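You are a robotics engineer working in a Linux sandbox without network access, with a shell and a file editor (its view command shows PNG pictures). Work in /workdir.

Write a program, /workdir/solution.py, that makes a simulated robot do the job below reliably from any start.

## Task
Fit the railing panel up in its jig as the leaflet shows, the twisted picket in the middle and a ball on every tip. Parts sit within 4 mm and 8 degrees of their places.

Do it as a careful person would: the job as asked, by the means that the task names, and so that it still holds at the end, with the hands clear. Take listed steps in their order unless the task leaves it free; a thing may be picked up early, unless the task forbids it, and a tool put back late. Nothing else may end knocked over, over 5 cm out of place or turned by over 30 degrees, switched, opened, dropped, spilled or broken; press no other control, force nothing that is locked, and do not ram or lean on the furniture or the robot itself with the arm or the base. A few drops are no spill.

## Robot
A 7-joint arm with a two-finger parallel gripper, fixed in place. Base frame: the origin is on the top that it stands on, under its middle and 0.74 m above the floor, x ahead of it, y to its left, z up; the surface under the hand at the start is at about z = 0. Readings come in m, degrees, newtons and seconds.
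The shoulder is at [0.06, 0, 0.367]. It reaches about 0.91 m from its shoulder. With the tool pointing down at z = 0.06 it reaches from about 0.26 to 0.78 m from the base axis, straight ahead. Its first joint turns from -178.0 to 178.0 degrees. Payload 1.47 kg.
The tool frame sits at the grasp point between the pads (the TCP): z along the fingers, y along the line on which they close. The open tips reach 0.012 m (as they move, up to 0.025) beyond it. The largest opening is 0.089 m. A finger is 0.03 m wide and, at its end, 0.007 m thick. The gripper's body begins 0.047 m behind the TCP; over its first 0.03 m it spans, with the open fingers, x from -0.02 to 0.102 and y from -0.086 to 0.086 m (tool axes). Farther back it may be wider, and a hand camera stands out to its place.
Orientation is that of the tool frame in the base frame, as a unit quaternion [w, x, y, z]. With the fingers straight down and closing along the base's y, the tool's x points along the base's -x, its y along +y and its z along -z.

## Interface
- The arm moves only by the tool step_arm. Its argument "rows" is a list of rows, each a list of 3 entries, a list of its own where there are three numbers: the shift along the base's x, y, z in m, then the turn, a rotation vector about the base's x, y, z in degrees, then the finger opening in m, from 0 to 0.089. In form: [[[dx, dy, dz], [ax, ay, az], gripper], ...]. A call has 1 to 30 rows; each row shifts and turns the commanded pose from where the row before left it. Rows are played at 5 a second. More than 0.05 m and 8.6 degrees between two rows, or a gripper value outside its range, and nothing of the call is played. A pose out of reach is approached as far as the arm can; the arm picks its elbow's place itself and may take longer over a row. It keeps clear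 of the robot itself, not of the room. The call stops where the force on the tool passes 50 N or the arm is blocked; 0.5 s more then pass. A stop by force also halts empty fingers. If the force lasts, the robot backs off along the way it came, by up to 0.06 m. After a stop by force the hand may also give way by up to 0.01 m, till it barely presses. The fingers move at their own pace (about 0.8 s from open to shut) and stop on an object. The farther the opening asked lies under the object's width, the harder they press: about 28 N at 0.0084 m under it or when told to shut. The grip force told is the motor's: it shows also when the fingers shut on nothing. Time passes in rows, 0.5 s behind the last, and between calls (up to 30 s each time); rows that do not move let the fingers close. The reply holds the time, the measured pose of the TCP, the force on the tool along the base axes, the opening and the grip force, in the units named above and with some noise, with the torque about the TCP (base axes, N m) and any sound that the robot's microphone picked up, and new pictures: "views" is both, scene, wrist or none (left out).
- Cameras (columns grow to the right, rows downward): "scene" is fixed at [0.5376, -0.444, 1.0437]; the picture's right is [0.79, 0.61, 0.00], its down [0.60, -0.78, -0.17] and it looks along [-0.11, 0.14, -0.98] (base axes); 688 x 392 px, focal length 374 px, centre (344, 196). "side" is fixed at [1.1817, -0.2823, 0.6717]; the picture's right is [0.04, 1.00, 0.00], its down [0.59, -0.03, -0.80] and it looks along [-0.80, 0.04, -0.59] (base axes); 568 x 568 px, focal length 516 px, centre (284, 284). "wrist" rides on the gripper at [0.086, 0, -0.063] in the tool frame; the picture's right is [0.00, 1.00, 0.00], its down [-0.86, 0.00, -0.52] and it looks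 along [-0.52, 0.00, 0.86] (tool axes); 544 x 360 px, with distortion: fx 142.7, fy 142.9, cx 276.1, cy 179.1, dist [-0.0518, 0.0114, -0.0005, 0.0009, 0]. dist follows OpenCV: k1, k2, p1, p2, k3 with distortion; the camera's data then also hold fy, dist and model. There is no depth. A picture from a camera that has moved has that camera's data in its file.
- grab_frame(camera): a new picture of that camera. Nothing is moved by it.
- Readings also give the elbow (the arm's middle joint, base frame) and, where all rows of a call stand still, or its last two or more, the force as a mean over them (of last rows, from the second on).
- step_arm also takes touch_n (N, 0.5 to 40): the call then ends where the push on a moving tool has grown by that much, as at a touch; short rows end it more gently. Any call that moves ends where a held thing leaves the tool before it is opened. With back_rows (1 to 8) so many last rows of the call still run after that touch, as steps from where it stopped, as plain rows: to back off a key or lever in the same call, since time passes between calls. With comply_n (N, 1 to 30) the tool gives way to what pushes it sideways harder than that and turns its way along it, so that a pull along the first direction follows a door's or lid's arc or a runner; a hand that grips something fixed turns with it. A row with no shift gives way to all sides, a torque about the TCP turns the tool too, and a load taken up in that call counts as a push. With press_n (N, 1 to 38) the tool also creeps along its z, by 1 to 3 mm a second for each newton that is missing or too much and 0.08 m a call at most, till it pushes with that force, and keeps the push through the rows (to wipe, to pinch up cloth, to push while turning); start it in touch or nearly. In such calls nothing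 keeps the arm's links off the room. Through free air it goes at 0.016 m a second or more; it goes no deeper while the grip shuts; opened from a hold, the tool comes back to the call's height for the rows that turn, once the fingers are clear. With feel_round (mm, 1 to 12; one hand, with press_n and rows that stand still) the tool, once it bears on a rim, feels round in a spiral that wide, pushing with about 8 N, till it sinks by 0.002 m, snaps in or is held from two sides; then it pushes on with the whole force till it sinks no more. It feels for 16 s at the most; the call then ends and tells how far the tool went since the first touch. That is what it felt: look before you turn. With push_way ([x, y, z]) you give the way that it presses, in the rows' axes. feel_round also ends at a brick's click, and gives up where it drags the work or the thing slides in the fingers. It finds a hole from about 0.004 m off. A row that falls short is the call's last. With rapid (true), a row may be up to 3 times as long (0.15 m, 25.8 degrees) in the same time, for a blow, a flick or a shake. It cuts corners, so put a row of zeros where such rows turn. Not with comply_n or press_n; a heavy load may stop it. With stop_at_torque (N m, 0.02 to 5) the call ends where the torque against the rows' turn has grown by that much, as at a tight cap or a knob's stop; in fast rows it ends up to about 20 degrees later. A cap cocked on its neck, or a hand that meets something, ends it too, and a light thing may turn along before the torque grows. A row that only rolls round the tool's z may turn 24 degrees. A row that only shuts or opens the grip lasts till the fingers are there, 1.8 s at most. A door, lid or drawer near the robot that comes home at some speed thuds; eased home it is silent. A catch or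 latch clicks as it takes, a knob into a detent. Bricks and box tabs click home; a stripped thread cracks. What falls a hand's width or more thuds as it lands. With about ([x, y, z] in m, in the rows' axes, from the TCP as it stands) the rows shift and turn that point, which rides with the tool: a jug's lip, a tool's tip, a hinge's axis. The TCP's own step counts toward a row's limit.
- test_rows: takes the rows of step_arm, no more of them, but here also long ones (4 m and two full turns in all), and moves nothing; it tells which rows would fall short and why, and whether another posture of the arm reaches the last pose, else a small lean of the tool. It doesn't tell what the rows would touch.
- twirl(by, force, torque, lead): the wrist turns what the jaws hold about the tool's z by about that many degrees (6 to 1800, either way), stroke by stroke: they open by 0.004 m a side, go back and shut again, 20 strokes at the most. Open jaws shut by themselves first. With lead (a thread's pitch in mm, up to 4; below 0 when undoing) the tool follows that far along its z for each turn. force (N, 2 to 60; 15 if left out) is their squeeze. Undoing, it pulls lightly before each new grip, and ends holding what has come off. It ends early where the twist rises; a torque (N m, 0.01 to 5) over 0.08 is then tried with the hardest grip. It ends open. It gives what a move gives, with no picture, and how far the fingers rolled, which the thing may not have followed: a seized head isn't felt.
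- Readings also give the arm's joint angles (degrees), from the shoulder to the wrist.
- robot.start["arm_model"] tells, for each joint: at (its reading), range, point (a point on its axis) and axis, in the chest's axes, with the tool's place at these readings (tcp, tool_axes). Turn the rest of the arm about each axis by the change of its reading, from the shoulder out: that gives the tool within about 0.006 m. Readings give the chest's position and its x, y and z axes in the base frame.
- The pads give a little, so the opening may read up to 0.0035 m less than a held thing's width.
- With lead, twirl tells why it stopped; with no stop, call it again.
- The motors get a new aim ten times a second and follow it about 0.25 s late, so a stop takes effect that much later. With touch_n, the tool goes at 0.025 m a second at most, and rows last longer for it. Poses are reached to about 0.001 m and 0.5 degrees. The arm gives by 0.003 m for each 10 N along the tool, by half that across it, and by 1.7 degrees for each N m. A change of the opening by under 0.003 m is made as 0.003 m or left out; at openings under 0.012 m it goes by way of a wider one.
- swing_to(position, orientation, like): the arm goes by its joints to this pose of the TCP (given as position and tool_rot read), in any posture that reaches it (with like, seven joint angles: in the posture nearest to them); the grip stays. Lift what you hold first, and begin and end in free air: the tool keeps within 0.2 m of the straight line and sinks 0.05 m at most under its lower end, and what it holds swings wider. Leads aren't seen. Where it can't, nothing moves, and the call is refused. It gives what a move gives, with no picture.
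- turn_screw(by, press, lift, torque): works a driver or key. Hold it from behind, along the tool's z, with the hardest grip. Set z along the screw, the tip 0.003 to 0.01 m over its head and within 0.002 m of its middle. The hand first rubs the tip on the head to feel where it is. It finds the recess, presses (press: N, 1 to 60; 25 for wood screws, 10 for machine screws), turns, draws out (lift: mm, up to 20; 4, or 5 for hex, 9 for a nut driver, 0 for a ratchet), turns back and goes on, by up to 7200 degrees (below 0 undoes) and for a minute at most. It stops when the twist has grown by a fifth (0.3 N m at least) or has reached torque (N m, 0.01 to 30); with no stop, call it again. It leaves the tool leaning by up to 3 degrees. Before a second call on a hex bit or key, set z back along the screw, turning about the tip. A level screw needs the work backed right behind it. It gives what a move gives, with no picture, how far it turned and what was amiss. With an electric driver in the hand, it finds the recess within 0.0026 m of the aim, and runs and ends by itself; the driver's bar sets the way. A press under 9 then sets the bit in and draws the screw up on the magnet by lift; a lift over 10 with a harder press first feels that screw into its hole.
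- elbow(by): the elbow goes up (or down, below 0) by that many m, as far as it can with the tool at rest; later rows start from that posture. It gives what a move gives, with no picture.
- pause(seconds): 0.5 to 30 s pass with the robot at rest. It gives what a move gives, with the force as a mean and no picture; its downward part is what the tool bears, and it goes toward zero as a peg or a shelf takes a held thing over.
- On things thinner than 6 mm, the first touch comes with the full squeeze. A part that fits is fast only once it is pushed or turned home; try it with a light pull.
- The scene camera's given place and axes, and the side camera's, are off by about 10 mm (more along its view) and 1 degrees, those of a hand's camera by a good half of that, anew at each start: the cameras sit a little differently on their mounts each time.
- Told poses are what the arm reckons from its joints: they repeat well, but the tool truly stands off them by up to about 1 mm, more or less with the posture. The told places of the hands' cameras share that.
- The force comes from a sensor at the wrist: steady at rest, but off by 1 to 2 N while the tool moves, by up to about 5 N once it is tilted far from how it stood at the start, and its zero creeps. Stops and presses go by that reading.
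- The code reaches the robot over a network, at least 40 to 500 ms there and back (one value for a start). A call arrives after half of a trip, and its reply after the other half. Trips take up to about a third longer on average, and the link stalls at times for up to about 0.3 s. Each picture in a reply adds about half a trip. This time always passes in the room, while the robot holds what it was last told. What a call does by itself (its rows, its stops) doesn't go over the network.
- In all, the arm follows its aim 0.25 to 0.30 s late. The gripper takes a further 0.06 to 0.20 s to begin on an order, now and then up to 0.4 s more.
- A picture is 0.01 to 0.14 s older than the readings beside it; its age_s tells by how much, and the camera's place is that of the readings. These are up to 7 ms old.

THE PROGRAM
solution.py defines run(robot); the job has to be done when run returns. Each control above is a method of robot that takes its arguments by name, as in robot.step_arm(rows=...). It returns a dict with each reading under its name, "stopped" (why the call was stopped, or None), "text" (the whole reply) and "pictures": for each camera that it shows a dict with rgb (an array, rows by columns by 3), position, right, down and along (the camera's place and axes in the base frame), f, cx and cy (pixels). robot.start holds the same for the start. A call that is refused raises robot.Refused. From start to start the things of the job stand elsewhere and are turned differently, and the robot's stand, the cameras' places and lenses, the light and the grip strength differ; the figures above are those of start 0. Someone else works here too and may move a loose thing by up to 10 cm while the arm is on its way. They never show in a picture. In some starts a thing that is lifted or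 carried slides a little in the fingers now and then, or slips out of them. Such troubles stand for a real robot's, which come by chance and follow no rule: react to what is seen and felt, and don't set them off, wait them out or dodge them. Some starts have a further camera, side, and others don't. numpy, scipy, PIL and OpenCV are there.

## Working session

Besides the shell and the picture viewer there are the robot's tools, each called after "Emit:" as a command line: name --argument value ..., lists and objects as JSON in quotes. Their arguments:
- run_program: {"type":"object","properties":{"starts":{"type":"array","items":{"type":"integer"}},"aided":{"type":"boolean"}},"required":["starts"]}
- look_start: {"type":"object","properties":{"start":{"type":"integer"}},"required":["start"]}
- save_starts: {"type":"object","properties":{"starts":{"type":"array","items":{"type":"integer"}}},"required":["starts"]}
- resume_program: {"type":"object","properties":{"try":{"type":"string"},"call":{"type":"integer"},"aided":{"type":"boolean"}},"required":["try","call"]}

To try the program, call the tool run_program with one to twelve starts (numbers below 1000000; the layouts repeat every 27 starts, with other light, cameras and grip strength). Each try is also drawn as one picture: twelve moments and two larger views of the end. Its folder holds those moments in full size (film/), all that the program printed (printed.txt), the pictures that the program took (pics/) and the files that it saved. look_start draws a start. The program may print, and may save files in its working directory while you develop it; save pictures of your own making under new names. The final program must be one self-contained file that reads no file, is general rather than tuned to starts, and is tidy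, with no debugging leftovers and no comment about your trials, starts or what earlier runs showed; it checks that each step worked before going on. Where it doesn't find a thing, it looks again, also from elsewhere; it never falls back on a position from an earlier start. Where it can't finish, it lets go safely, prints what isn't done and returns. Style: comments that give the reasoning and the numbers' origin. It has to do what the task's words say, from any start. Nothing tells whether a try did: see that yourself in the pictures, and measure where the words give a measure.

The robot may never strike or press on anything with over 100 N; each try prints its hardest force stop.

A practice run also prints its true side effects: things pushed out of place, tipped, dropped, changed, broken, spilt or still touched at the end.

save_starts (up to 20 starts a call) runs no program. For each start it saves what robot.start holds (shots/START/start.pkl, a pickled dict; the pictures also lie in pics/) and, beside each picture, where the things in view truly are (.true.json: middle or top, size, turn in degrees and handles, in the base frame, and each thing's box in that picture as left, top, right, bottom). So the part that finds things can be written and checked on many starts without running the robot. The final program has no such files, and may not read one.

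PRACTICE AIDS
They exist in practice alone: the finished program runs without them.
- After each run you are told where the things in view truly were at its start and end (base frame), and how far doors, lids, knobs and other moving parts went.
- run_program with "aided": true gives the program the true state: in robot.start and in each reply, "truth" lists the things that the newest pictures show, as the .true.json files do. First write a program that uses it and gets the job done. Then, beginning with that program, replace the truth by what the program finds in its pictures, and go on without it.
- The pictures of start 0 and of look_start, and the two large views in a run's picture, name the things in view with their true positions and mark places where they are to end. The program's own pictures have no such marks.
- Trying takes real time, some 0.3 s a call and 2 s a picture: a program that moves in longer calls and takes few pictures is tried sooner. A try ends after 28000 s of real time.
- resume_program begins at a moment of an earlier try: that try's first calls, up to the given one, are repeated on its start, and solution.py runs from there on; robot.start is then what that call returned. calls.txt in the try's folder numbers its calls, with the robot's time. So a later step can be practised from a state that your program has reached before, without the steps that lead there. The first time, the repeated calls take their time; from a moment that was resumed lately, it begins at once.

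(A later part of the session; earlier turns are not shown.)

View /workdir/v/m0.png

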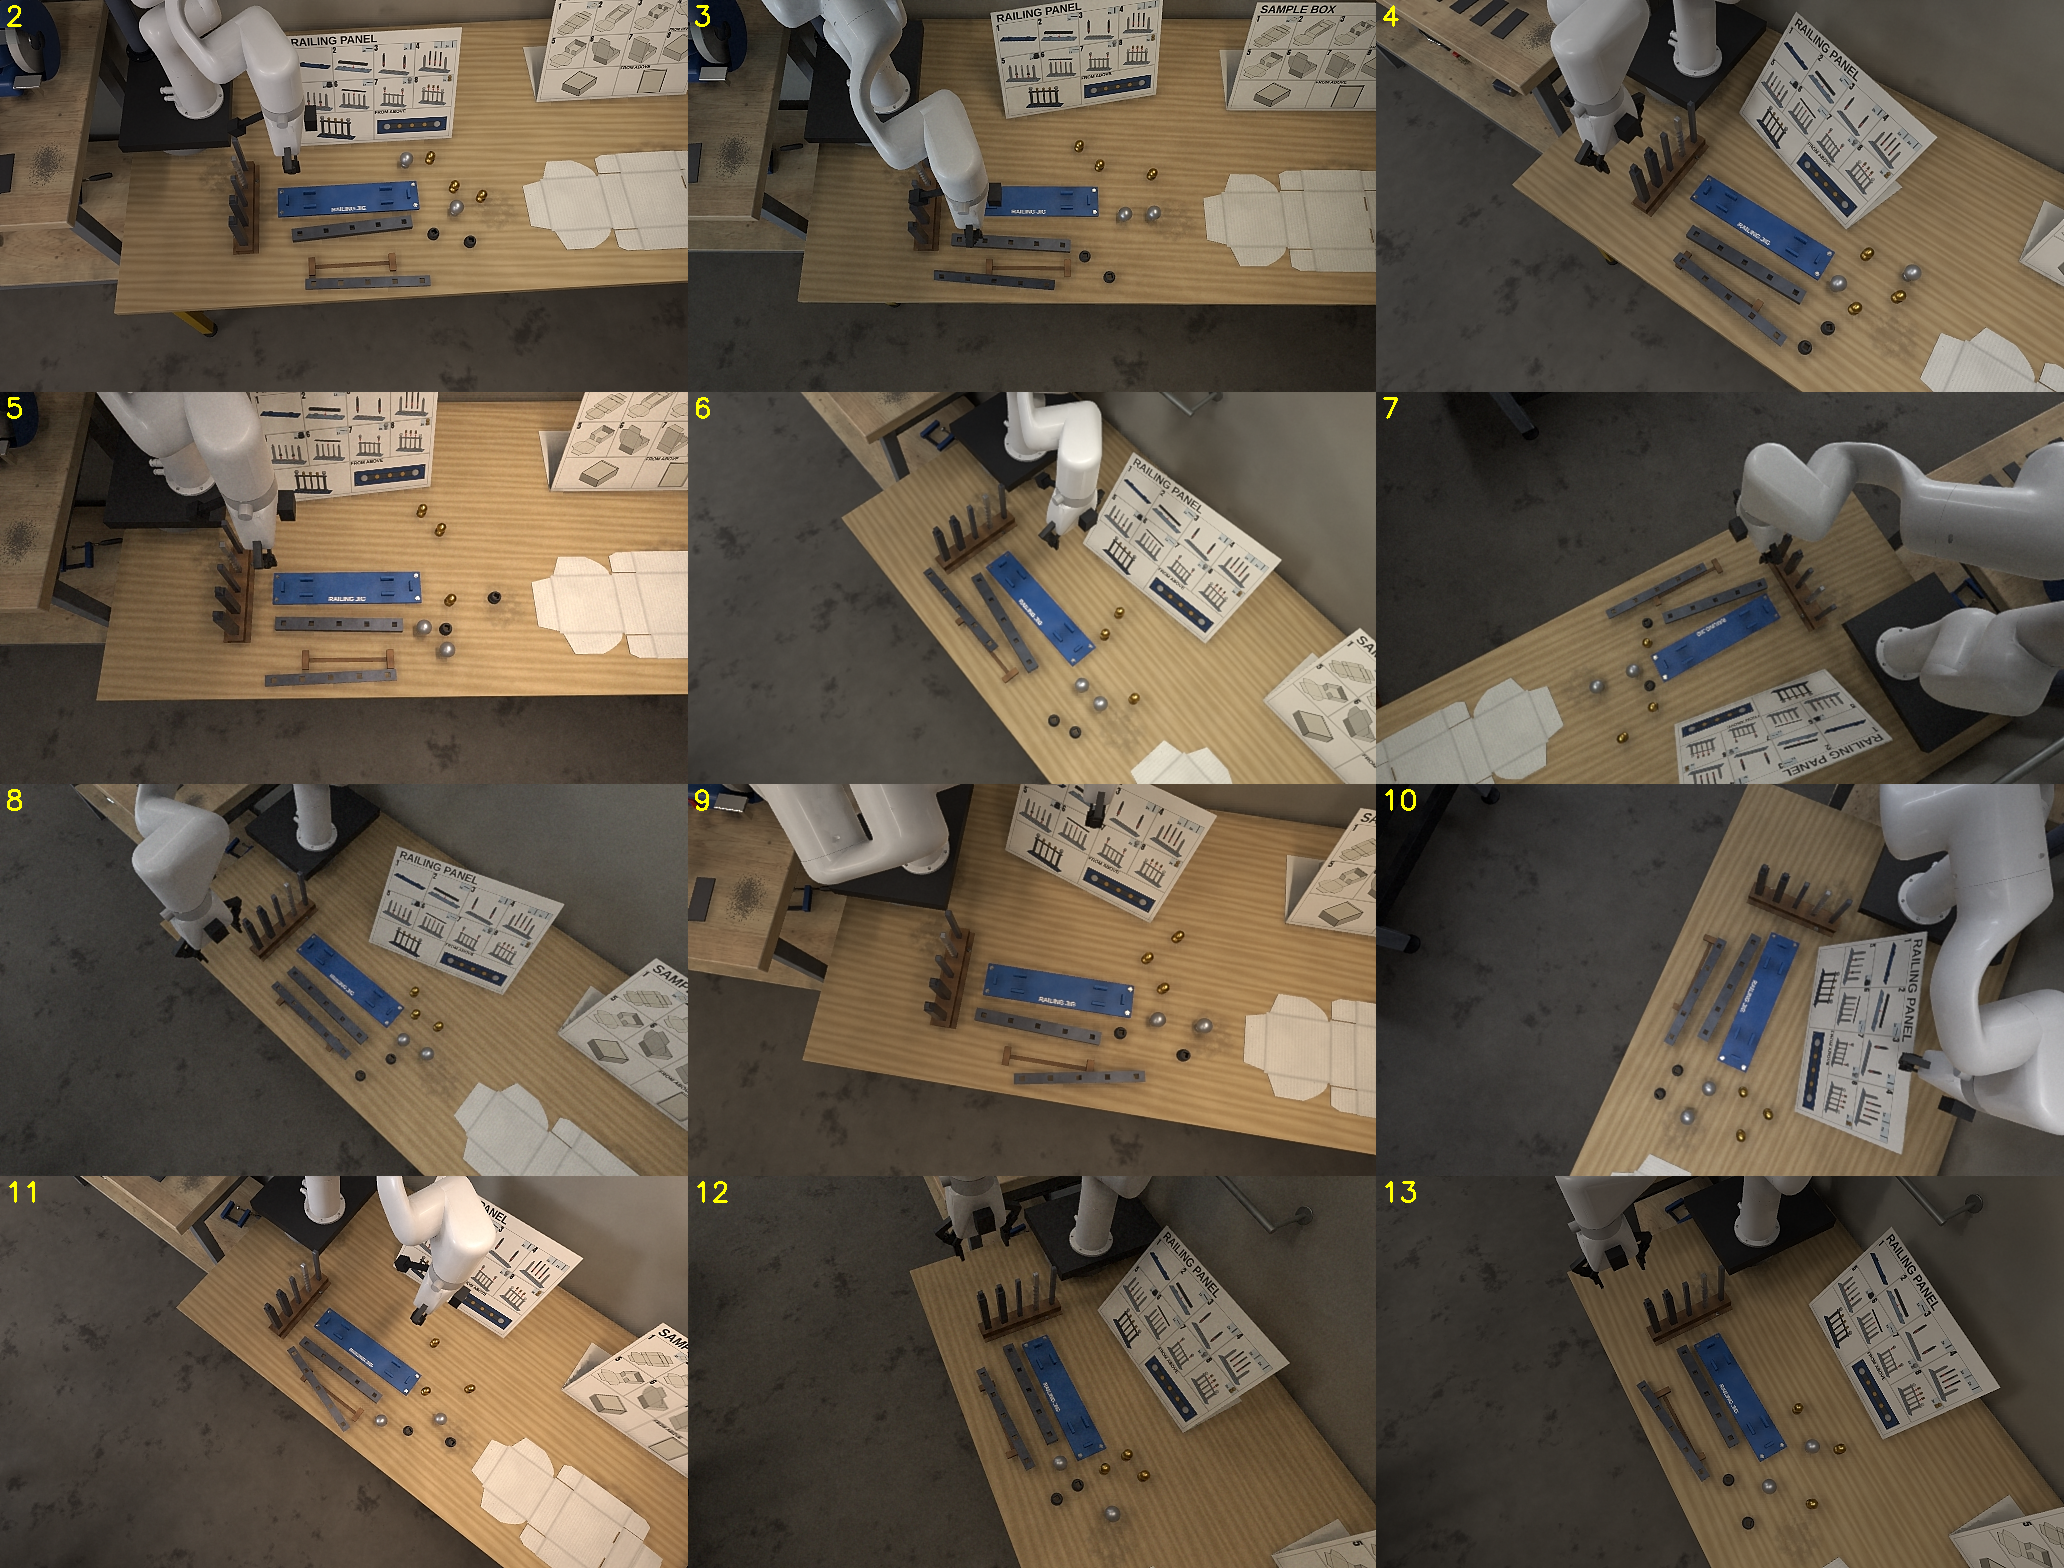

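View /workdir/v/m1.png

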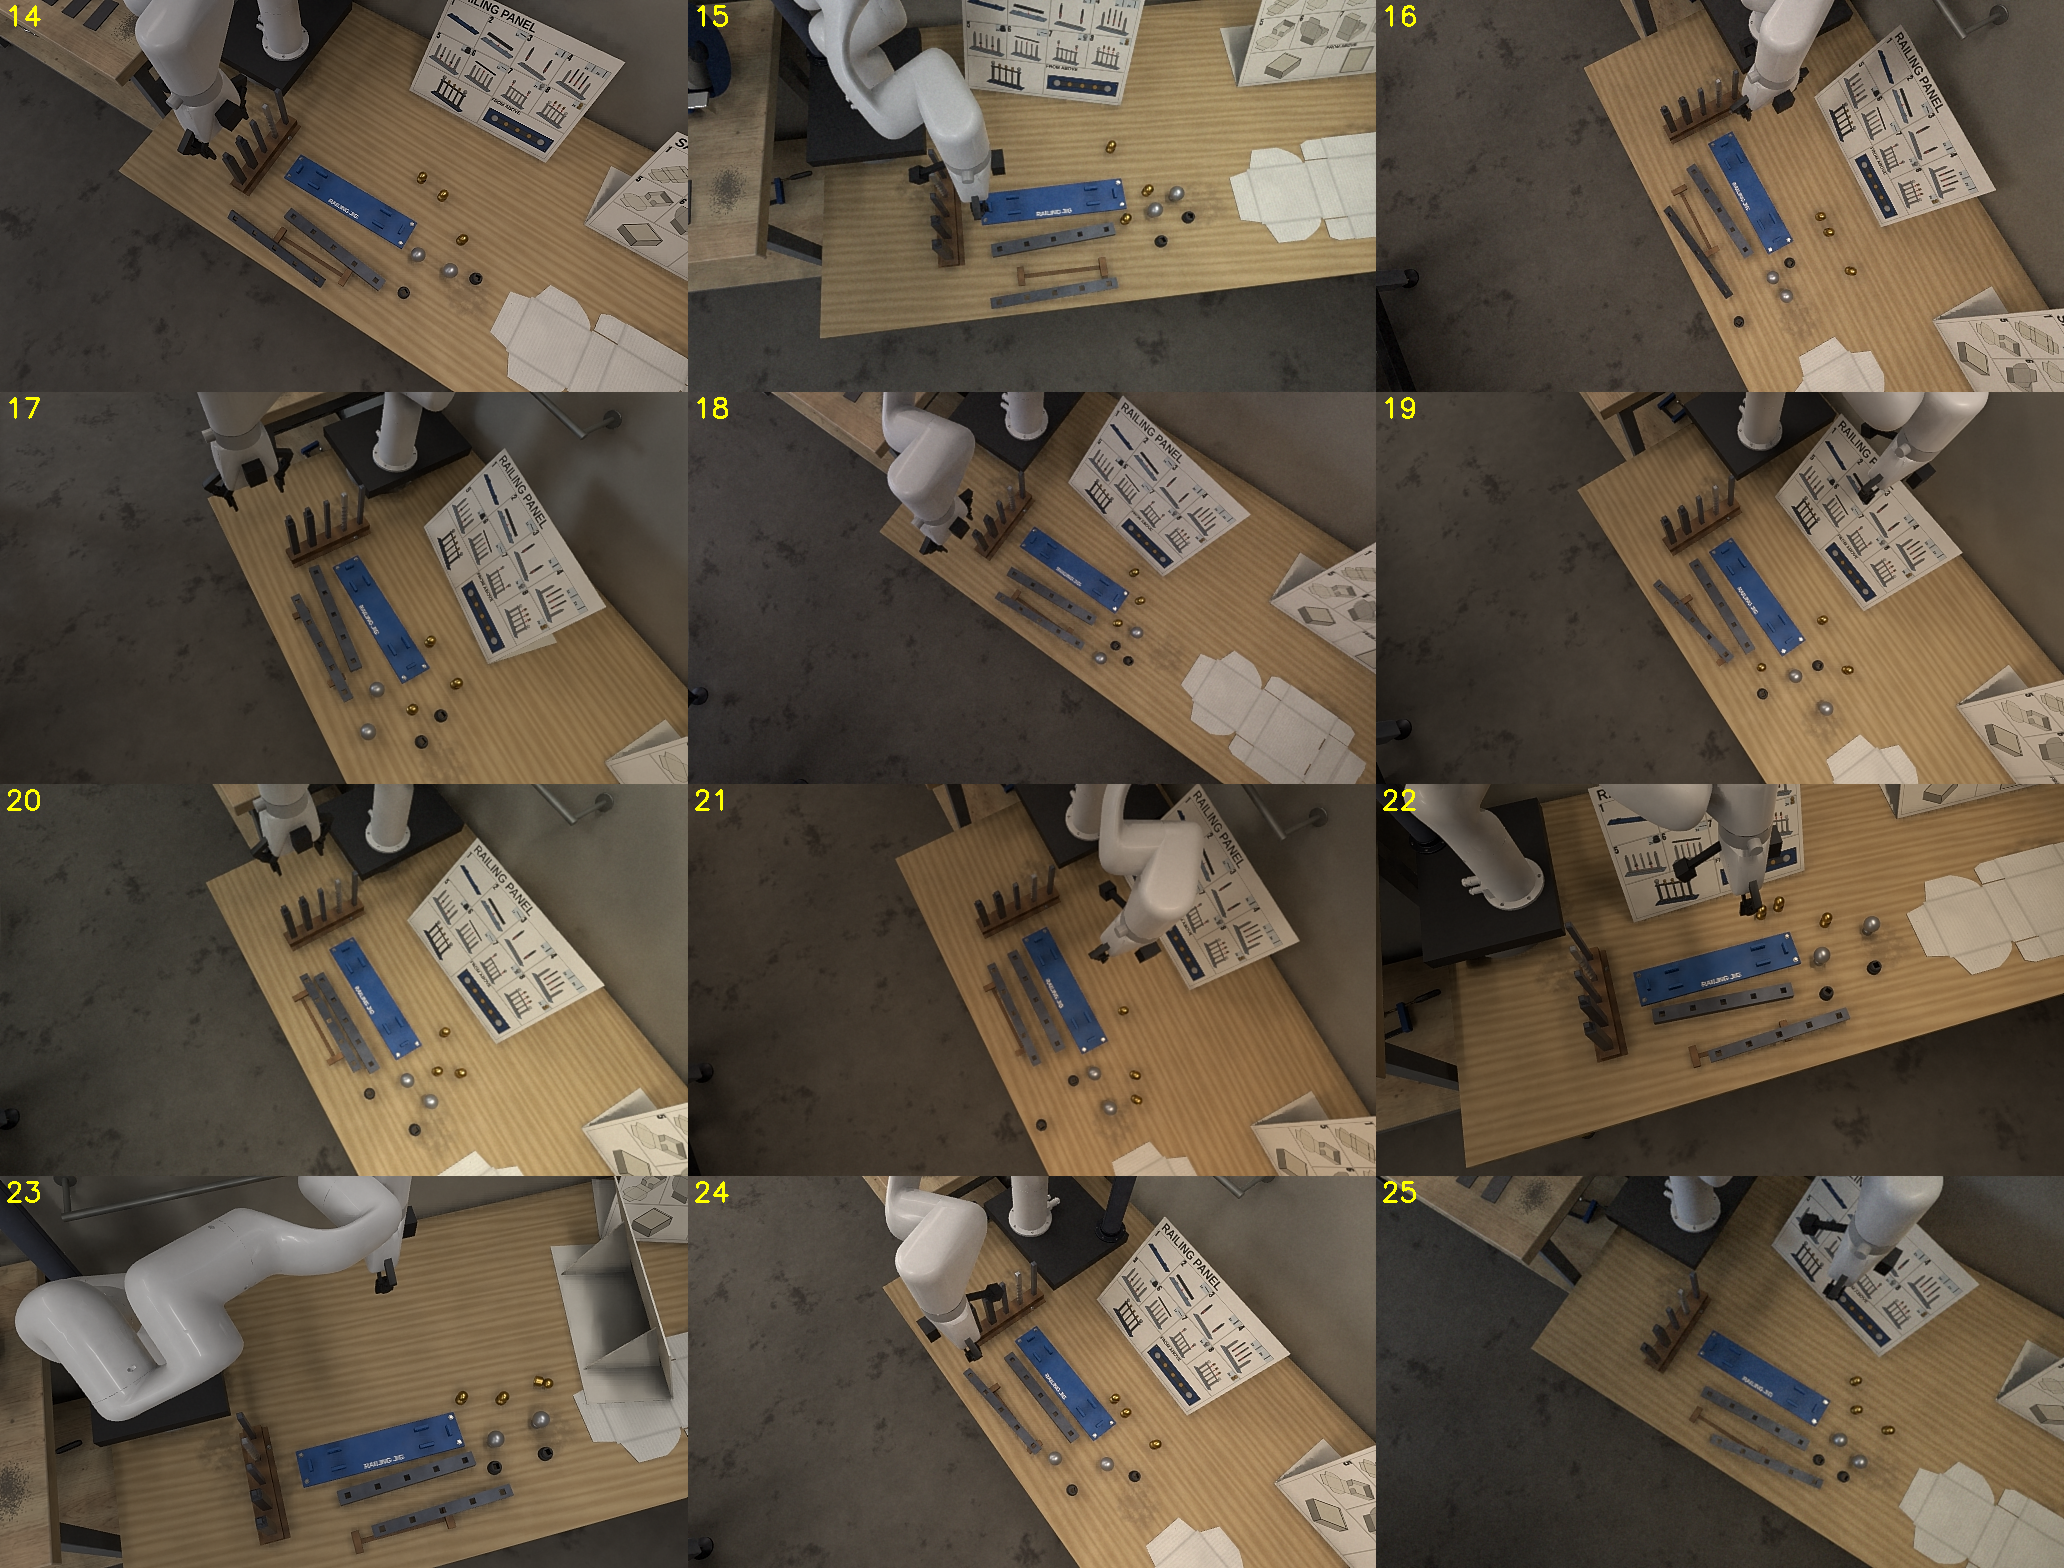

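```bash
cd /workdir; cat > dev/base.py <<'E'
import numpy as np, pickle
from scipy.spatial.transform import Rotation as Rot
DOWN=np.diag([-1.,1,-1])
def rv(x,y,z): return Rot.from_rotvec(np.radians([x,y,z])).as_matrix()
def q2R(q): return Rot.from_quat([q[1],q[2],q[3],q[0]]).as_matrix()
def ori(yaw,tilt=0): return rv(0,0,yaw)@rv(0,-tilt,0)@DOWN
class A:
    def __init__(s,robot):
        s.r=robot; s.take(robot.start); s.g=min(robot.start['grip_width'],0.089); s.log=[]
    def take(s,r):
        s.last=r; s.p=np.array(r['position']); s.R=q2R(r['tool_rot']); return r
    def go(s,p=None,R=None,g=None,step=0.04,views=None,hold=0,**kw):
        p=s.p if p is None else np.array(p,float); R=s.R if R is None else R
        if g is not None: s.g=g
        d=p-s.p; w=Rot.from_matrix(R@s.R.T).as_rotvec(degrees=True)
        n=int(max(1,np.ceil(np.linalg.norm(d)/step),np.ceil(np.linalg.norm(w)/8)))
        rows=[[list(d/n),list(w/n),s.g]]*n+[[[0,0,0],[0,0,0],s.g]]*hold
        while rows:
            k=dict(kw)
            if views and len(rows)<=30: k['views']=views
            r=s.take(s.r.step_arm(rows=rows[:30],**k)); rows=rows[30:]
            if r['stopped']: print('STOP',r['stopped']); break
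        return r
    def shot(s,cam='wrist',tag=''):
        r=s.r.grab_frame(camera=cam)
        s.log.append(dict(tag=tag,cam=cam,pic=r['pictures'][cam],p=s.p,R=s.R,g=s.last['grip_width'],truth=r.get('truth')))
        return r
    def dump(s,name='log.pkl'): pickle.dump(s.log,open(name,'wb'))
E
cat dev/base.py > solution.py; cat >> solution.py <<'E'
def run(robot):
    a=A(robot)
    def camat(c,R,tag):
        p=np.array(c)-R@np.array([0.086,0,-0.063])
        r=a.go(p,R,hold=2); print(tag,np.round(a.p-p,4),r['joint angles']); return a.shot(tag=tag)
    r=camat([0.42,-0.28,0.40],ori(0),'over'); print(r['text']); print(r.keys()); print(a.last['text'])
    camat([0.45,-0.22,0.30],ori(90,25),'leaf')
    camat([0.42,-0.15,0.26],ori(90,25),'leaf2')
    camat([0.56,-0.15,0.26],ori(90,25),'leaf3')
    camat([0.42,-0.28,0.35],ori(0),'up')
    camat([0.35,-0.32,0.18],ori(0),'jig')
    camat([0.27,-0.32,0.13],ori(0),'jig1')
    camat([0.45,-0.32,0.13],ori(0),'jig2')
    camat([0.35,-0.42,0.13],ori(0),'rails')
    camat([0.56,-0.36,0.15],ori(0,15),'balls')
    camat([0.60,-0.30,0.12],ori(0,20),'balls2')
    camat([0.57,-0.44,0.14],ori(0,25),'shoe')
    camat([0.35,-0.28,0.40],ori(0),'up')
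    camat([0.10,-0.30,0.30],ori(0),'rack')
    camat([0.17,-0.26,0.30],ori(-90),'rack2')
    a.dump()
E
```

```text
(no output)
```

Emit:
run_program --starts '[0]' --aided true

```text
start 0: the program ran to its end; ended at 42 s after 30 calls; force stops 0; side effects: none; picture: runs/004_start0/film.png
truly, at the start (base frame, m): punched tube rail middle [0.419, -0.363, 0.01], turned -4.0 degrees; punched flat rail middle [0.392, -0.468, 0.013], turned -5.0 degrees; end post middle [0.17, -0.374, 0.098], turned 0.0 degrees; end post middle [0.17, -0.324, 0.098], turned 0.0 degrees; plain picket middle [0.17, -0.274, 0.094], turned 0.0 degrees; twisted picket middle [0.17, -0.224, 0.094], turned 0.0 degrees; plain picket middle [0.17, -0.174, 0.094], turned 0.0 degrees; cast picket shoe middle [0.667, -0.453, 0.012], turned -28.0 degrees; cast picket shoe middle [0.735, -0.341, 0.012], turned -26.0 degrees; large ball finial middle [0.668, -0.294, 0.026], turned 10.0 degrees; small ball finial middle [0.598, -0.151, 0.02], turned 35.0 degrees; small ball finial middle [0.684, -0.232, 0.02], turned 11.0 degrees; small ball finial middle [0.711, -0.182, 0.02], turned 14.0 degrees; large ball finial middle [0.605, -0.421, 0.026], turned 6.0 degrees
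truly, at the end (base frame, m): punched tube rail middle [0.419, -0.363, 0.01], turned -4.0 degrees; punched flat rail middle [0.392, -0.468, 0.013], turned -5.0 degrees; end post middle [0.17, -0.374, 0.098], turned 0.0 degrees; end post middle [0.17, -0.324, 0.098], turned 0.0 degrees; plain picket middle [0.17, -0.274, 0.094], turned 0.0 degrees; twisted picket middle [0.17, -0.224, 0.094], turned 0.0 degrees; plain picket middle [0.17, -0.174, 0.094], turned 0.0 degrees; cast picket shoe middle [0.667, -0.453, 0.012], turned -28.0 degrees; cast picket shoe middle [0.735, -0.341, 0.012], turned -26.0 degrees; large ball finial middle [0.668, -0.294, 0.026], turned 10.0 degrees; small ball finial middle [0.598, -0.151, 0.02], turned 35.0 degrees; small ball finial middle [0.684, -0.232, 0.02], turned 11.0 degrees; small ball finial middle [0.711, -0.182, 0.02], turned 14.0 degrees; large ball finial middle [0.605, -0.421, 0.026], turned 6.0 degrees
over [-0.0005  0.0002  0.0007] [-44.7, 10.7, 13.7, 102.4, -2.7, 67.2, 149.8]
taken
dict_keys(['stopped', 'text', 'taken', 'truth', 'pictures'])
time: 2.7
position: [0.5055, -0.2798, 0.3377]
tool_rot: [0.0, 0.0, 1.0, 0.0]
wrist_force: [0.0, 0.2, -0.4]
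mean force: [0.42, 0.42, -0.39]
wrist_torque: [-0.03, 0.01, -0.01]
grip_width: 0.0888
finger_force: 0.1
joint angles: [-44.7, 10.7, 13.7, 102.4, -2.7, 67.2, 149.8]
elbow: [0.1432, -0.064, 0.6461]
joints allow a turn about the tool's z of: [20.0, -330.0]
chest position: [-0.0002, -0.0002, 0.3671]
chest axes: [[1.0, 0.0, 0.0], [0.0, 1.0, 0.0], [0.0, 0.0, 1.0]]
leaf [ 0.0005 -0.0002 -0.001 ] [-44.2, 0.0, 16.3, 125.8, 23.6, 68.3, 50.6]
leaf2 [-0.0001 -0.0001  0.0008] [-39.6, -7.1, 19.5, 140.3, 30.1, 59.5, 51.1]
leaf3 [-0.0001 -0.0004 -0.0009] [-39.3, 18.0, 26.8, 113.2, 19.2, 57.8, 65.2]
up [0.0001 0.0009 0.0012] [-36.6, 12.8, 4.9, 107.5, -1.4, 59.8, 149.1]
jig [ 0.0003 -0.0002 -0.0001] [-43.7, 24.6, 3.1, 123.1, -2.0, 32.3, 140.8]
jig1 [-0.0003  0.0001 -0.0002] [-49.3, 25.1, 1.8, 135.3, -2.8, 19.6, 135.0]
jig2 [-0.0002  0.0002 -0.0001] [-36.1, 42.4, 2.3, 102.3, -2.3, 35.5, 147.5]
rails [ 0.0003 -0.0004  0.    ] [-50.0, 41.1, 1.9, 104.7, -1.9, 34.3, 133.0]
balls [-0.0002  0.0002 -0.0003] [-38.3, 52.5, 7.7, 79.8, 3.7, 35.4, 143.0]
balls2 [0.0002 0.     0.0005] [-34.1, 54.9, 9.9, 81.9, 3.4, 26.3, 147.6]
shoe [-0.0001 -0.0004  0.0002] [-48.2, 62.0, 15.6, 65.4, 4.9, 35.2, 133.2]
up [-0.0007  0.      0.0003] [-48.6, -0.5, 11.7, 115.8, 0.3, 64.8, 143.4]
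rack [ 0.0003 -0.0001  0.0003] [-60.3, -21.1, -7.1, 153.7, -3.2, 47.0, 115.1]
rack2 [-0.0004  0.      0.0001] [-134.5, -25.5, 60.8, 144.9, 28.6, 52.2, 175.0]
```

```bash
cd /workdir; ls runs/004_start0 runs/004_start0/pics | head -60; cat > dev/mont.py <<'E'
import sys,pickle,cv2,numpy as np
def mont(ims,cols,scale=1,labels=None):
    out=[]
    for k,i in enumerate(ims):
        i=cv2.resize(np.ascontiguousarray(i),None,fx=scale,fy=scale,interpolation=cv2.INTER_CUBIC)
        if labels: cv2.putText(i,str(labels[k]),(5,20),0,0.6,(255,255,0),2)
        out.append(i)
    h=max(i.shape[0] for i in out); w=max(i.shape[1] for i in out)
    out=[np.pad(i,((0,h-i.shape[0]),(0,w-i.shape[1]),(0,0))) for i in out]
    while len(out)%cols: out.append(np.zeros_like(out[0]))
    return np.vstack([np.hstack(out[i:i+cols]) for i in range(0,len(out),cols)])
def save(n,i): cv2.imwrite(n,np.ascontiguousarray(i[...,::-1]))
if __name__=='__main__':
    L=pickle.load(open(sys.argv[1],'rb')); idx=eval(sys.argv[2])
    save(sys.argv[5] if len(sys.argv)>5 else 'v/a.png',mont([L[i]['pic']['rgb'] for i in idx],int(sys.argv[3]),float(sys.argv[4]),[f"{i} {L[i]['tag']}" for i in idx]))
E
python3 dev/mont.py runs/004_start0/log.pkl "[2,3]" 1 2.4 v/a.png;python3 dev/mont.py runs/004_start0/log.pkl "[0,5,6,7,8,9,10,11,13,14]" 3 1.2 v/b.png
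```

```text
runs/004_start0:
calls.txt
film
film.png
log.pkl
pics
printed.txt
solution.py

runs/004_start0/pics:
000_scene.json
000_scene.png
000_side.json
000_side.png
000_wrist.json
000_wrist.png
002_wrist.json
002_wrist.png
005_wrist.json
005_wrist.png
007_wrist.json
007_wrist.png
009_wrist.json
009_wrist.png
012_wrist.json
012_wrist.png
014_wrist.json
014_wrist.png
016_wrist.json
016_wrist.png
019_wrist.json
019_wrist.png
021_wrist.json
021_wrist.png
024_wrist.json
024_wrist.png
026_wrist.json
026_wrist.png
028_wrist.json
028_wrist.png
031_wrist.json
031_wrist.png
033_wrist.json
033_wrist.png
036_wrist.json
036_wrist.png
```

View /workdir/v/a.png

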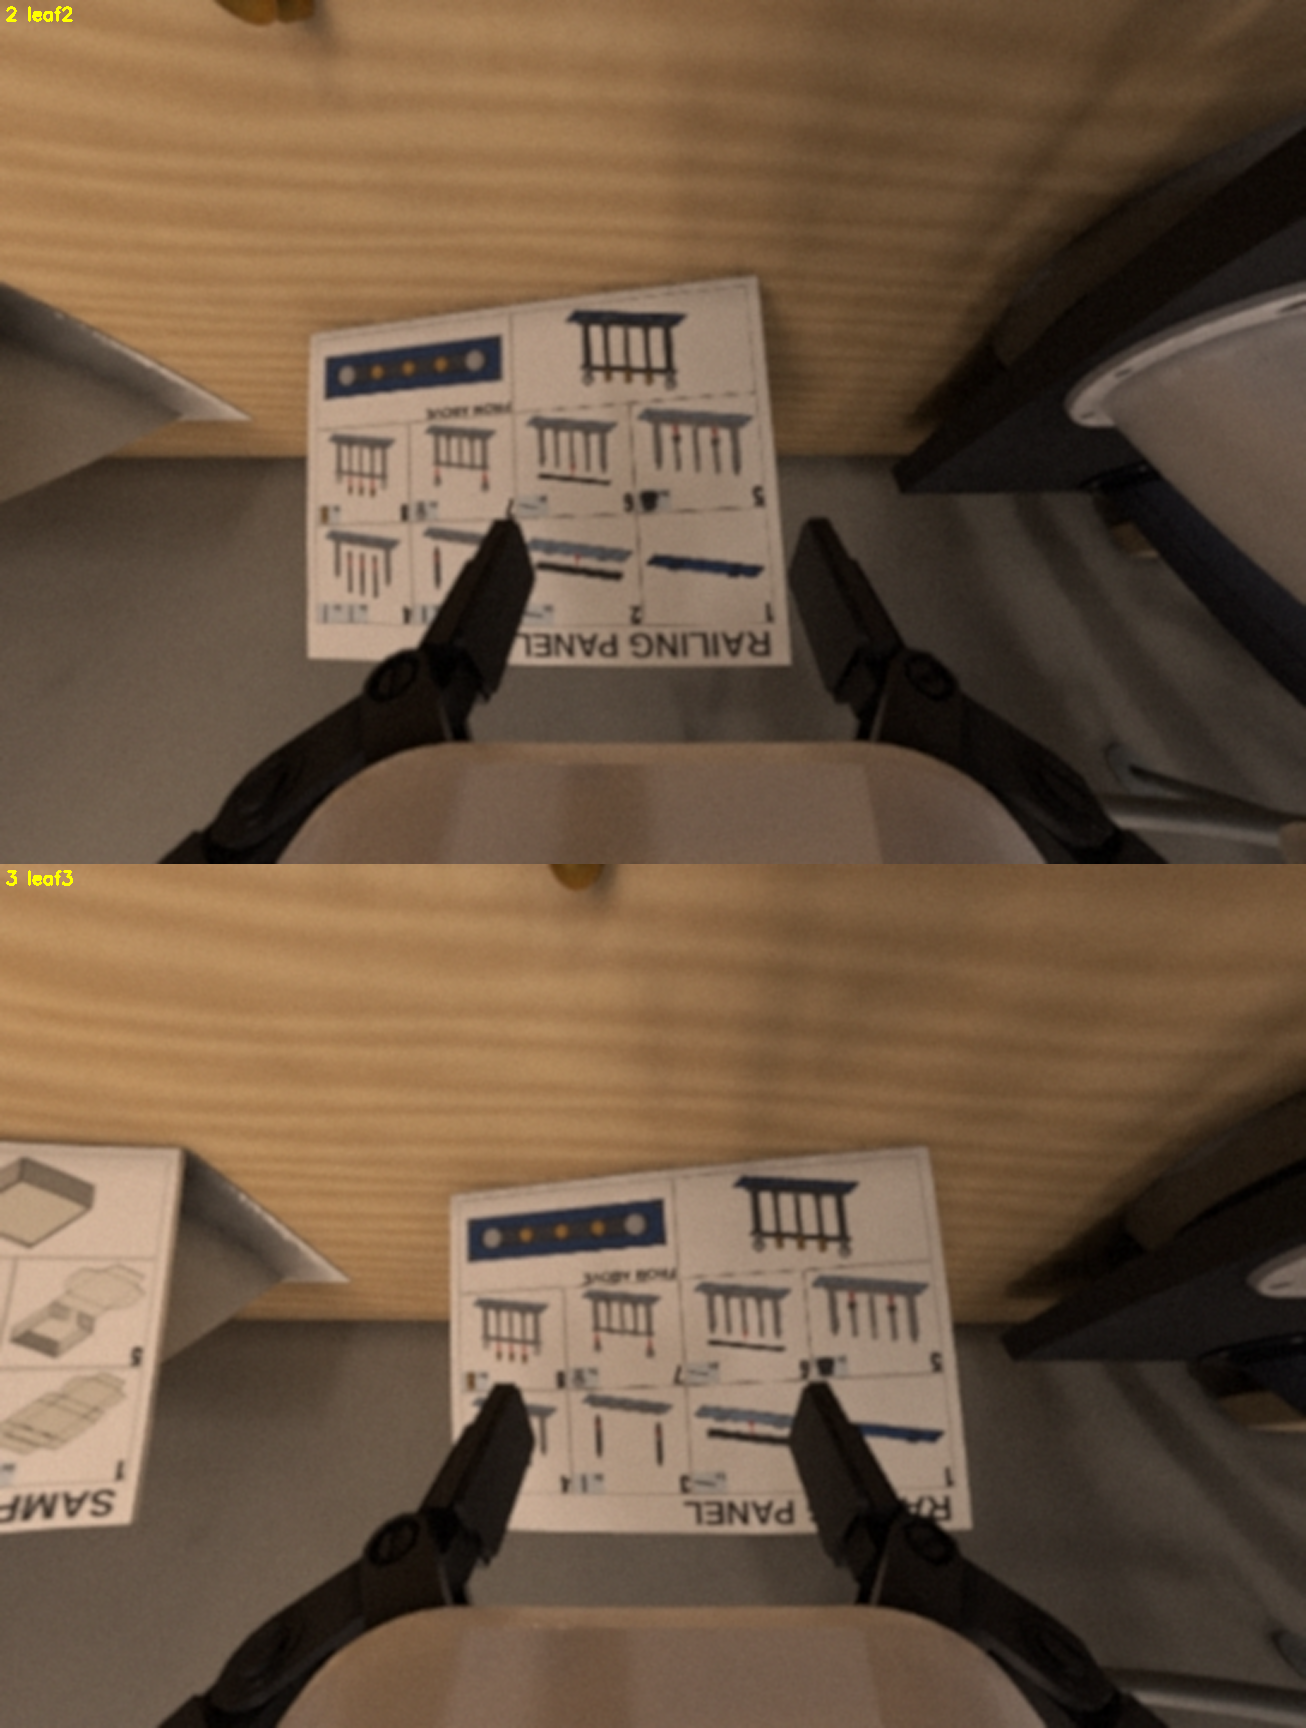

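View /workdir/v/b.png

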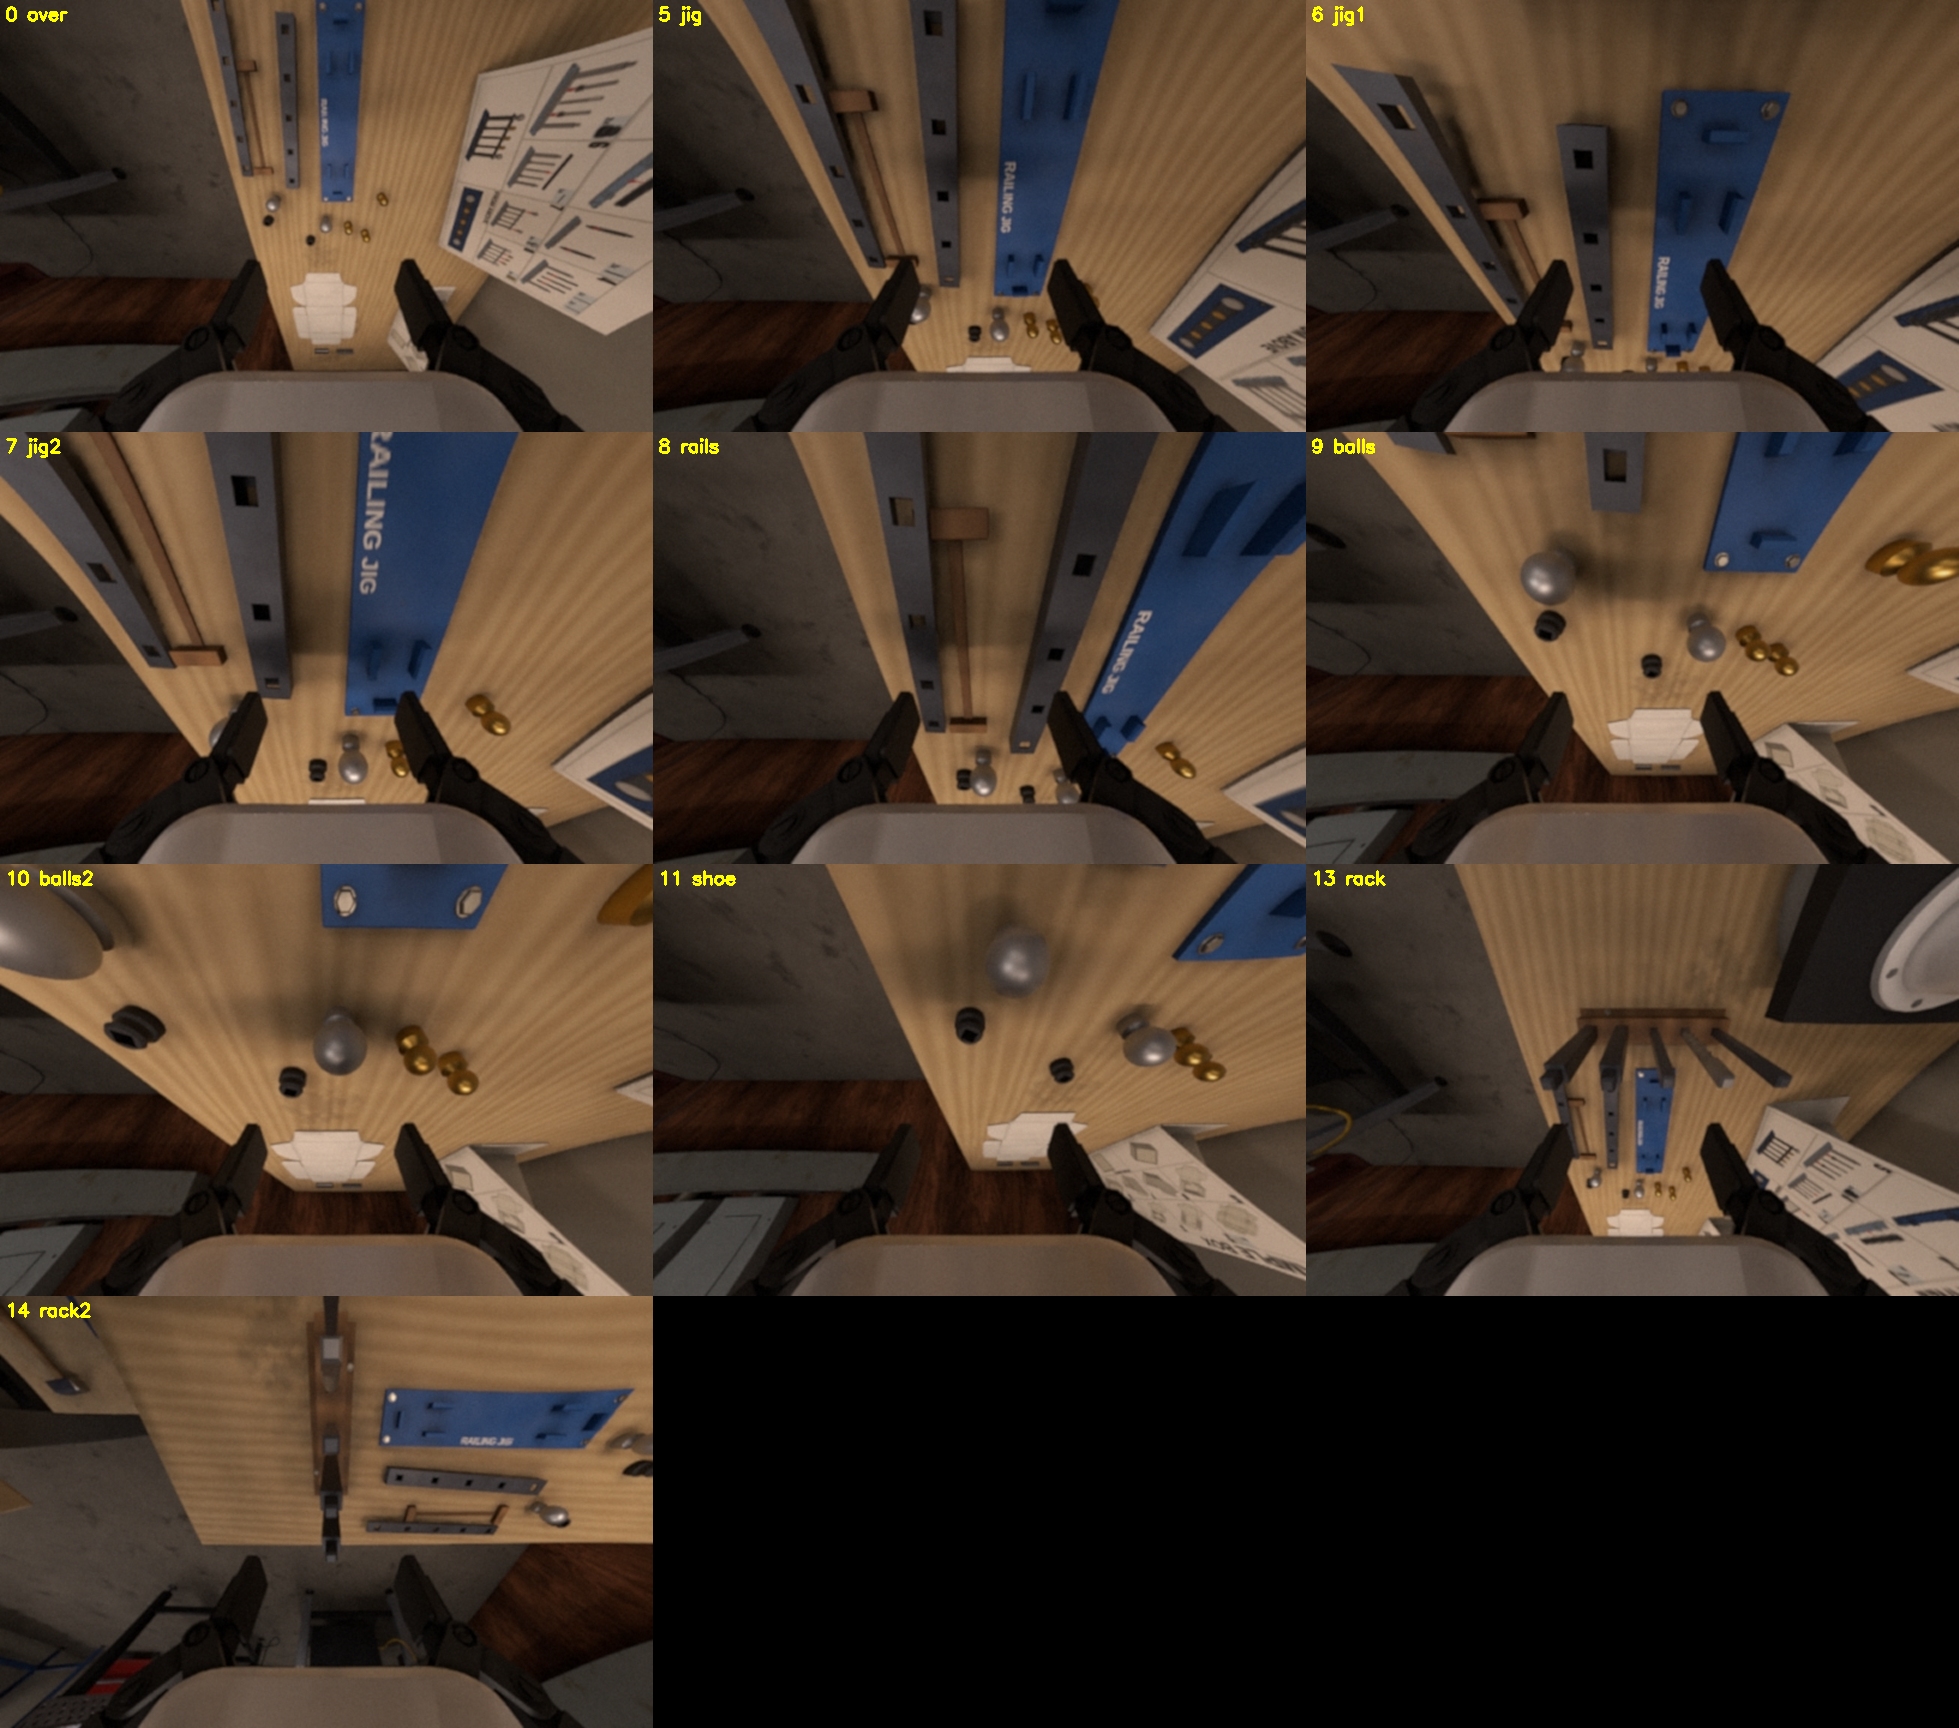

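```bash
cd /workdir; grep -o '"name": "leaflet[^}]*' shots/0/pics/*.true.json shots/2/pics/*.true.json | head -3; cat dev/base.py > solution.py; cat >> solution.py <<'E'
def run(robot):
    a=A(robot)
    def camat(c,R,tag):
        p=np.array(c)-R@np.array([0.086,0,-0.063])
        r=a.go(p,R,hold=2); print(tag,np.round(a.p-p,4),r['joint angles']); return a.shot(tag=tag)
    if a.p[1]<-0.2:
        # start 2: leaflet
        camat([0.45,-0.25,0.40],ori(0),'over')
        camat([0.45,-0.25,0.40],ori(90),'over')
        for x in (0.42,0.51,0.60):
            camat([x,-0.13,0.27],ori(90,10),'leaf')
        for x in (0.60,0.51,0.42):
            camat([x,-0.17,0.21],ori(90,10),'leaf')
    else:
        camat([0.55,-0.25,0.30],ori(-10,20),'over')
        camat([0.70,-0.22,0.15],ori(-15,35),'b')
        camat([0.73,-0.22,0.09],ori(-15,45),'b')
        camat([0.75,-0.25,0.08],ori(0,45),'b')
        camat([0.75,-0.17,0.08],ori(-30,45),'b')
        a.shot('side'); 
    a.dump()
E
python3 -c "
import cv2
a=cv2.imread('shots/23/pics/000_side.png'); cv2.imwrite('v/b.png',cv2.resize(a,None,fx=2,fy=2,interpolation=cv2.INTER_CUBIC))
"
```

```text
shots/2/pics/000_scene.true.json:"name": "leaflet", "centre": [0.509, -0.005, 0.133], "size": [0.42, 0.193, 0.265], "yaw": 0.0, "tilt": 0, "foot_top_z": [0.0, 0.265], "box": [287, 27, 462, 146]
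shots/2/pics/000_side.true.json:"name": "leaflet", "centre": [0.509, -0.005, 0.133], "size": [0.42, 0.193, 0.265], "yaw": 0.0, "tilt": 0, "foot_top_z": [0.0, 0.265], "box": [356, 114, 568, 414]
shots/2/pics/000_wrist.true.json:"name": "leaflet", "centre": [0.509, -0.005, 0.133], "size": [0.42, 0.193, 0.265], "yaw": 0.0, "tilt": 0, "foot_top_z": [0.0, 0.265], "box": [321, 123, 578, 294]
```

Emit:
run_program --starts '[2,23]' --aided true

```text
start 2: the program ran to its end; ended at 18 s after 16 calls; force stops 0; side effects: none; picture: runs/005_start2/film.png
truly, at the start (base frame, m): punched tube rail middle [0.435, -0.349, 0.01], turned 4.0 degrees; punched flat rail middle [0.465, -0.486, 0.004], turned -2.0 degrees; end post middle [0.17, -0.374, 0.098], turned 0.0 degrees; end post middle [0.17, -0.324, 0.098], turned 0.0 degrees; plain picket middle [0.17, -0.274, 0.094], turned 0.0 degrees; twisted picket middle [0.17, -0.224, 0.094], turned 0.0 degrees; plain picket middle [0.17, -0.174, 0.094], turned 0.0 degrees; cast picket shoe middle [0.636, -0.373, 0.012], turned 22.0 degrees; cast picket shoe middle [0.724, -0.399, 0.012], turned -6.0 degrees; large ball finial middle [0.587, -0.172, 0.026], turned -11.0 degrees; small ball finial middle [0.652, -0.165, 0.02], turned 7.0 degrees; small ball finial middle [0.769, -0.282, 0.02], turned 24.0 degrees; small ball finial middle [0.704, -0.251, 0.02], turned -1.0 degrees; large ball finial middle [0.698, -0.315, 0.026], turned -15.0 degrees; leaflet middle [0.509, -0.005, 0.133], turned 0.0 degrees
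truly, at the end (base frame, m): punched tube rail middle [0.435, -0.349, 0.01], turned 4.0 degrees; punched flat rail middle [0.465, -0.486, 0.004], turned -2.0 degrees; end post middle [0.17, -0.374, 0.098], turned 0.0 degrees; end post middle [0.17, -0.324, 0.098], turned 0.0 degrees; plain picket middle [0.17, -0.274, 0.094], turned 0.0 degrees; twisted picket middle [0.17, -0.224, 0.094], turned 0.0 degrees; plain picket middle [0.17, -0.174, 0.094], turned 0.0 degrees; cast picket shoe middle [0.636, -0.373, 0.012], turned 22.0 degrees; cast picket shoe middle [0.724, -0.399, 0.012], turned -6.0 degrees; large ball finial middle [0.587, -0.172, 0.026], turned -11.0 degrees; small ball finial middle [0.652, -0.165, 0.02], turned 7.0 degrees; small ball finial middle [0.769, -0.282, 0.02], turned 24.0 degrees; small ball finial middle [0.704, -0.251, 0.02], turned -1.0 degrees; large ball finial middle [0.698, -0.315, 0.026], turned -15.0 degrees; leaflet middle [0.509, -0.005, 0.133], turned 0.0 degrees
over [0.0008 0.     0.0005] [-42.1, 13.2, 16.1, 99.4, -4.0, 68.0, 155.1]
over [-0.0002  0.0005  0.0007] [-40.3, -9.6, 16.6, 125.1, 3.0, 64.1, 64.9]
leaf [-0.0007 -0.0002 -0.0006] [-36.0, -11.0, 25.7, 146.1, 19.8, 47.7, 65.3]
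leaf [ 0.0002  0.0005 -0.0003] [-34.9, 6.3, 27.0, 128.9, 9.7, 47.0, 75.2]
leaf [ 0.0001 -0.0004 -0.0001] [-29.2, 22.8, 24.4, 107.6, 1.0, 52.7, 83.0]
leaf [ 0.     -0.0001 -0.0002] [-32.0, 29.9, 23.2, 108.0, -2.0, 46.2, 79.9]
leaf [-0.0001 -0.0003  0.0006] [-37.8, 15.4, 25.2, 129.2, 5.1, 39.2, 72.6]
leaf [ 0.     -0.0001 -0.0003] [-41.3, 0.6, 25.8, 147.0, 16.0, 36.1, 61.3]

start 23: the program ran to its end; ended at 12 s after 11 calls; force stops 0; side effects: none; picture: runs/005_start23/film.png
truly, at the start (base frame, m): punched tube rail middle [0.466, -0.34, 0.01], turned 2.0 degrees; punched flat rail middle [0.518, -0.423, 0.016], turned 2.0 degrees; end post middle [0.17, -0.374, 0.098], turned 0.0 degrees; end post middle [0.17, -0.324, 0.098], turned 0.0 degrees; plain picket middle [0.17, -0.274, 0.094], turned 0.0 degrees; twisted picket middle [0.17, -0.224, 0.094], turned 0.0 degrees; plain picket middle [0.17, -0.174, 0.094], turned 0.0 degrees; cast picket shoe middle [0.655, -0.365, 0.012], turned -1.0 degrees; cast picket shoe middle [0.771, -0.364, 0.012], turned 12.0 degrees; large ball finial middle [0.671, -0.311, 0.026], turned -15.0 degrees; small ball finial middle [0.636, -0.201, 0.02], turned -28.0 degrees; small ball finial middle [0.723, -0.224, 0.02], turned 25.0 degrees; small ball finial middle [0.829, -0.211, 0.012], turned 61.0 degrees; large ball finial middle [0.78, -0.294, 0.026], turned -22.0 degrees
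truly, at the end (base frame, m): punched tube rail middle [0.466, -0.34, 0.01], turned 2.0 degrees; punched flat rail middle [0.518, -0.423, 0.016], turned 2.0 degrees; end post middle [0.17, -0.374, 0.098], turned 0.0 degrees; end post middle [0.17, -0.324, 0.098], turned 0.0 degrees; plain picket middle [0.17, -0.274, 0.094], turned 0.0 degrees; twisted picket middle [0.17, -0.224, 0.094], turned 0.0 degrees; plain picket middle [0.17, -0.174, 0.094], turned 0.0 degrees; cast picket shoe middle [0.655, -0.365, 0.012], turned -1.0 degrees; cast picket shoe middle [0.771, -0.364, 0.012], turned 12.0 degrees; large ball finial middle [0.671, -0.311, 0.026], turned -15.0 degrees; small ball finial middle [0.636, -0.201, 0.02], turned -28.0 degrees; small ball finial middle [0.723, -0.224, 0.02], turned 25.0 degrees; small ball finial middle [0.829, -0.211, 0.012], turned 61.0 degrees; large ball finial middle [0.78, -0.294, 0.026], turned -22.0 degrees; leaflet middle [1.04, -0.094, 0.135], turned 79.0 degrees
over [-0.0007  0.0002 -0.0005] [99.7, -53.4, -106.0, 96.1, -59.9, 54.4, -162.2]
b [0.0002 0.0006 0.0004] [127.7, -74.4, -123.7, 68.8, -81.3, 34.9, -145.8]
b [ 0.0002 -0.0003  0.0004] [133.3, -82.3, -130.0, 59.2, -94.6, 21.1, -135.0]
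b [-0.003  -0.0004  0.0013] [134.7, -93.7, -116.3, 47.4, -77.2, 23.1, -176.0]
b [ 0.0002  0.0005 -0.0001] [142.4, -79.3, -136.7, 57.1, -102.0, 30.7, -107.7]
```

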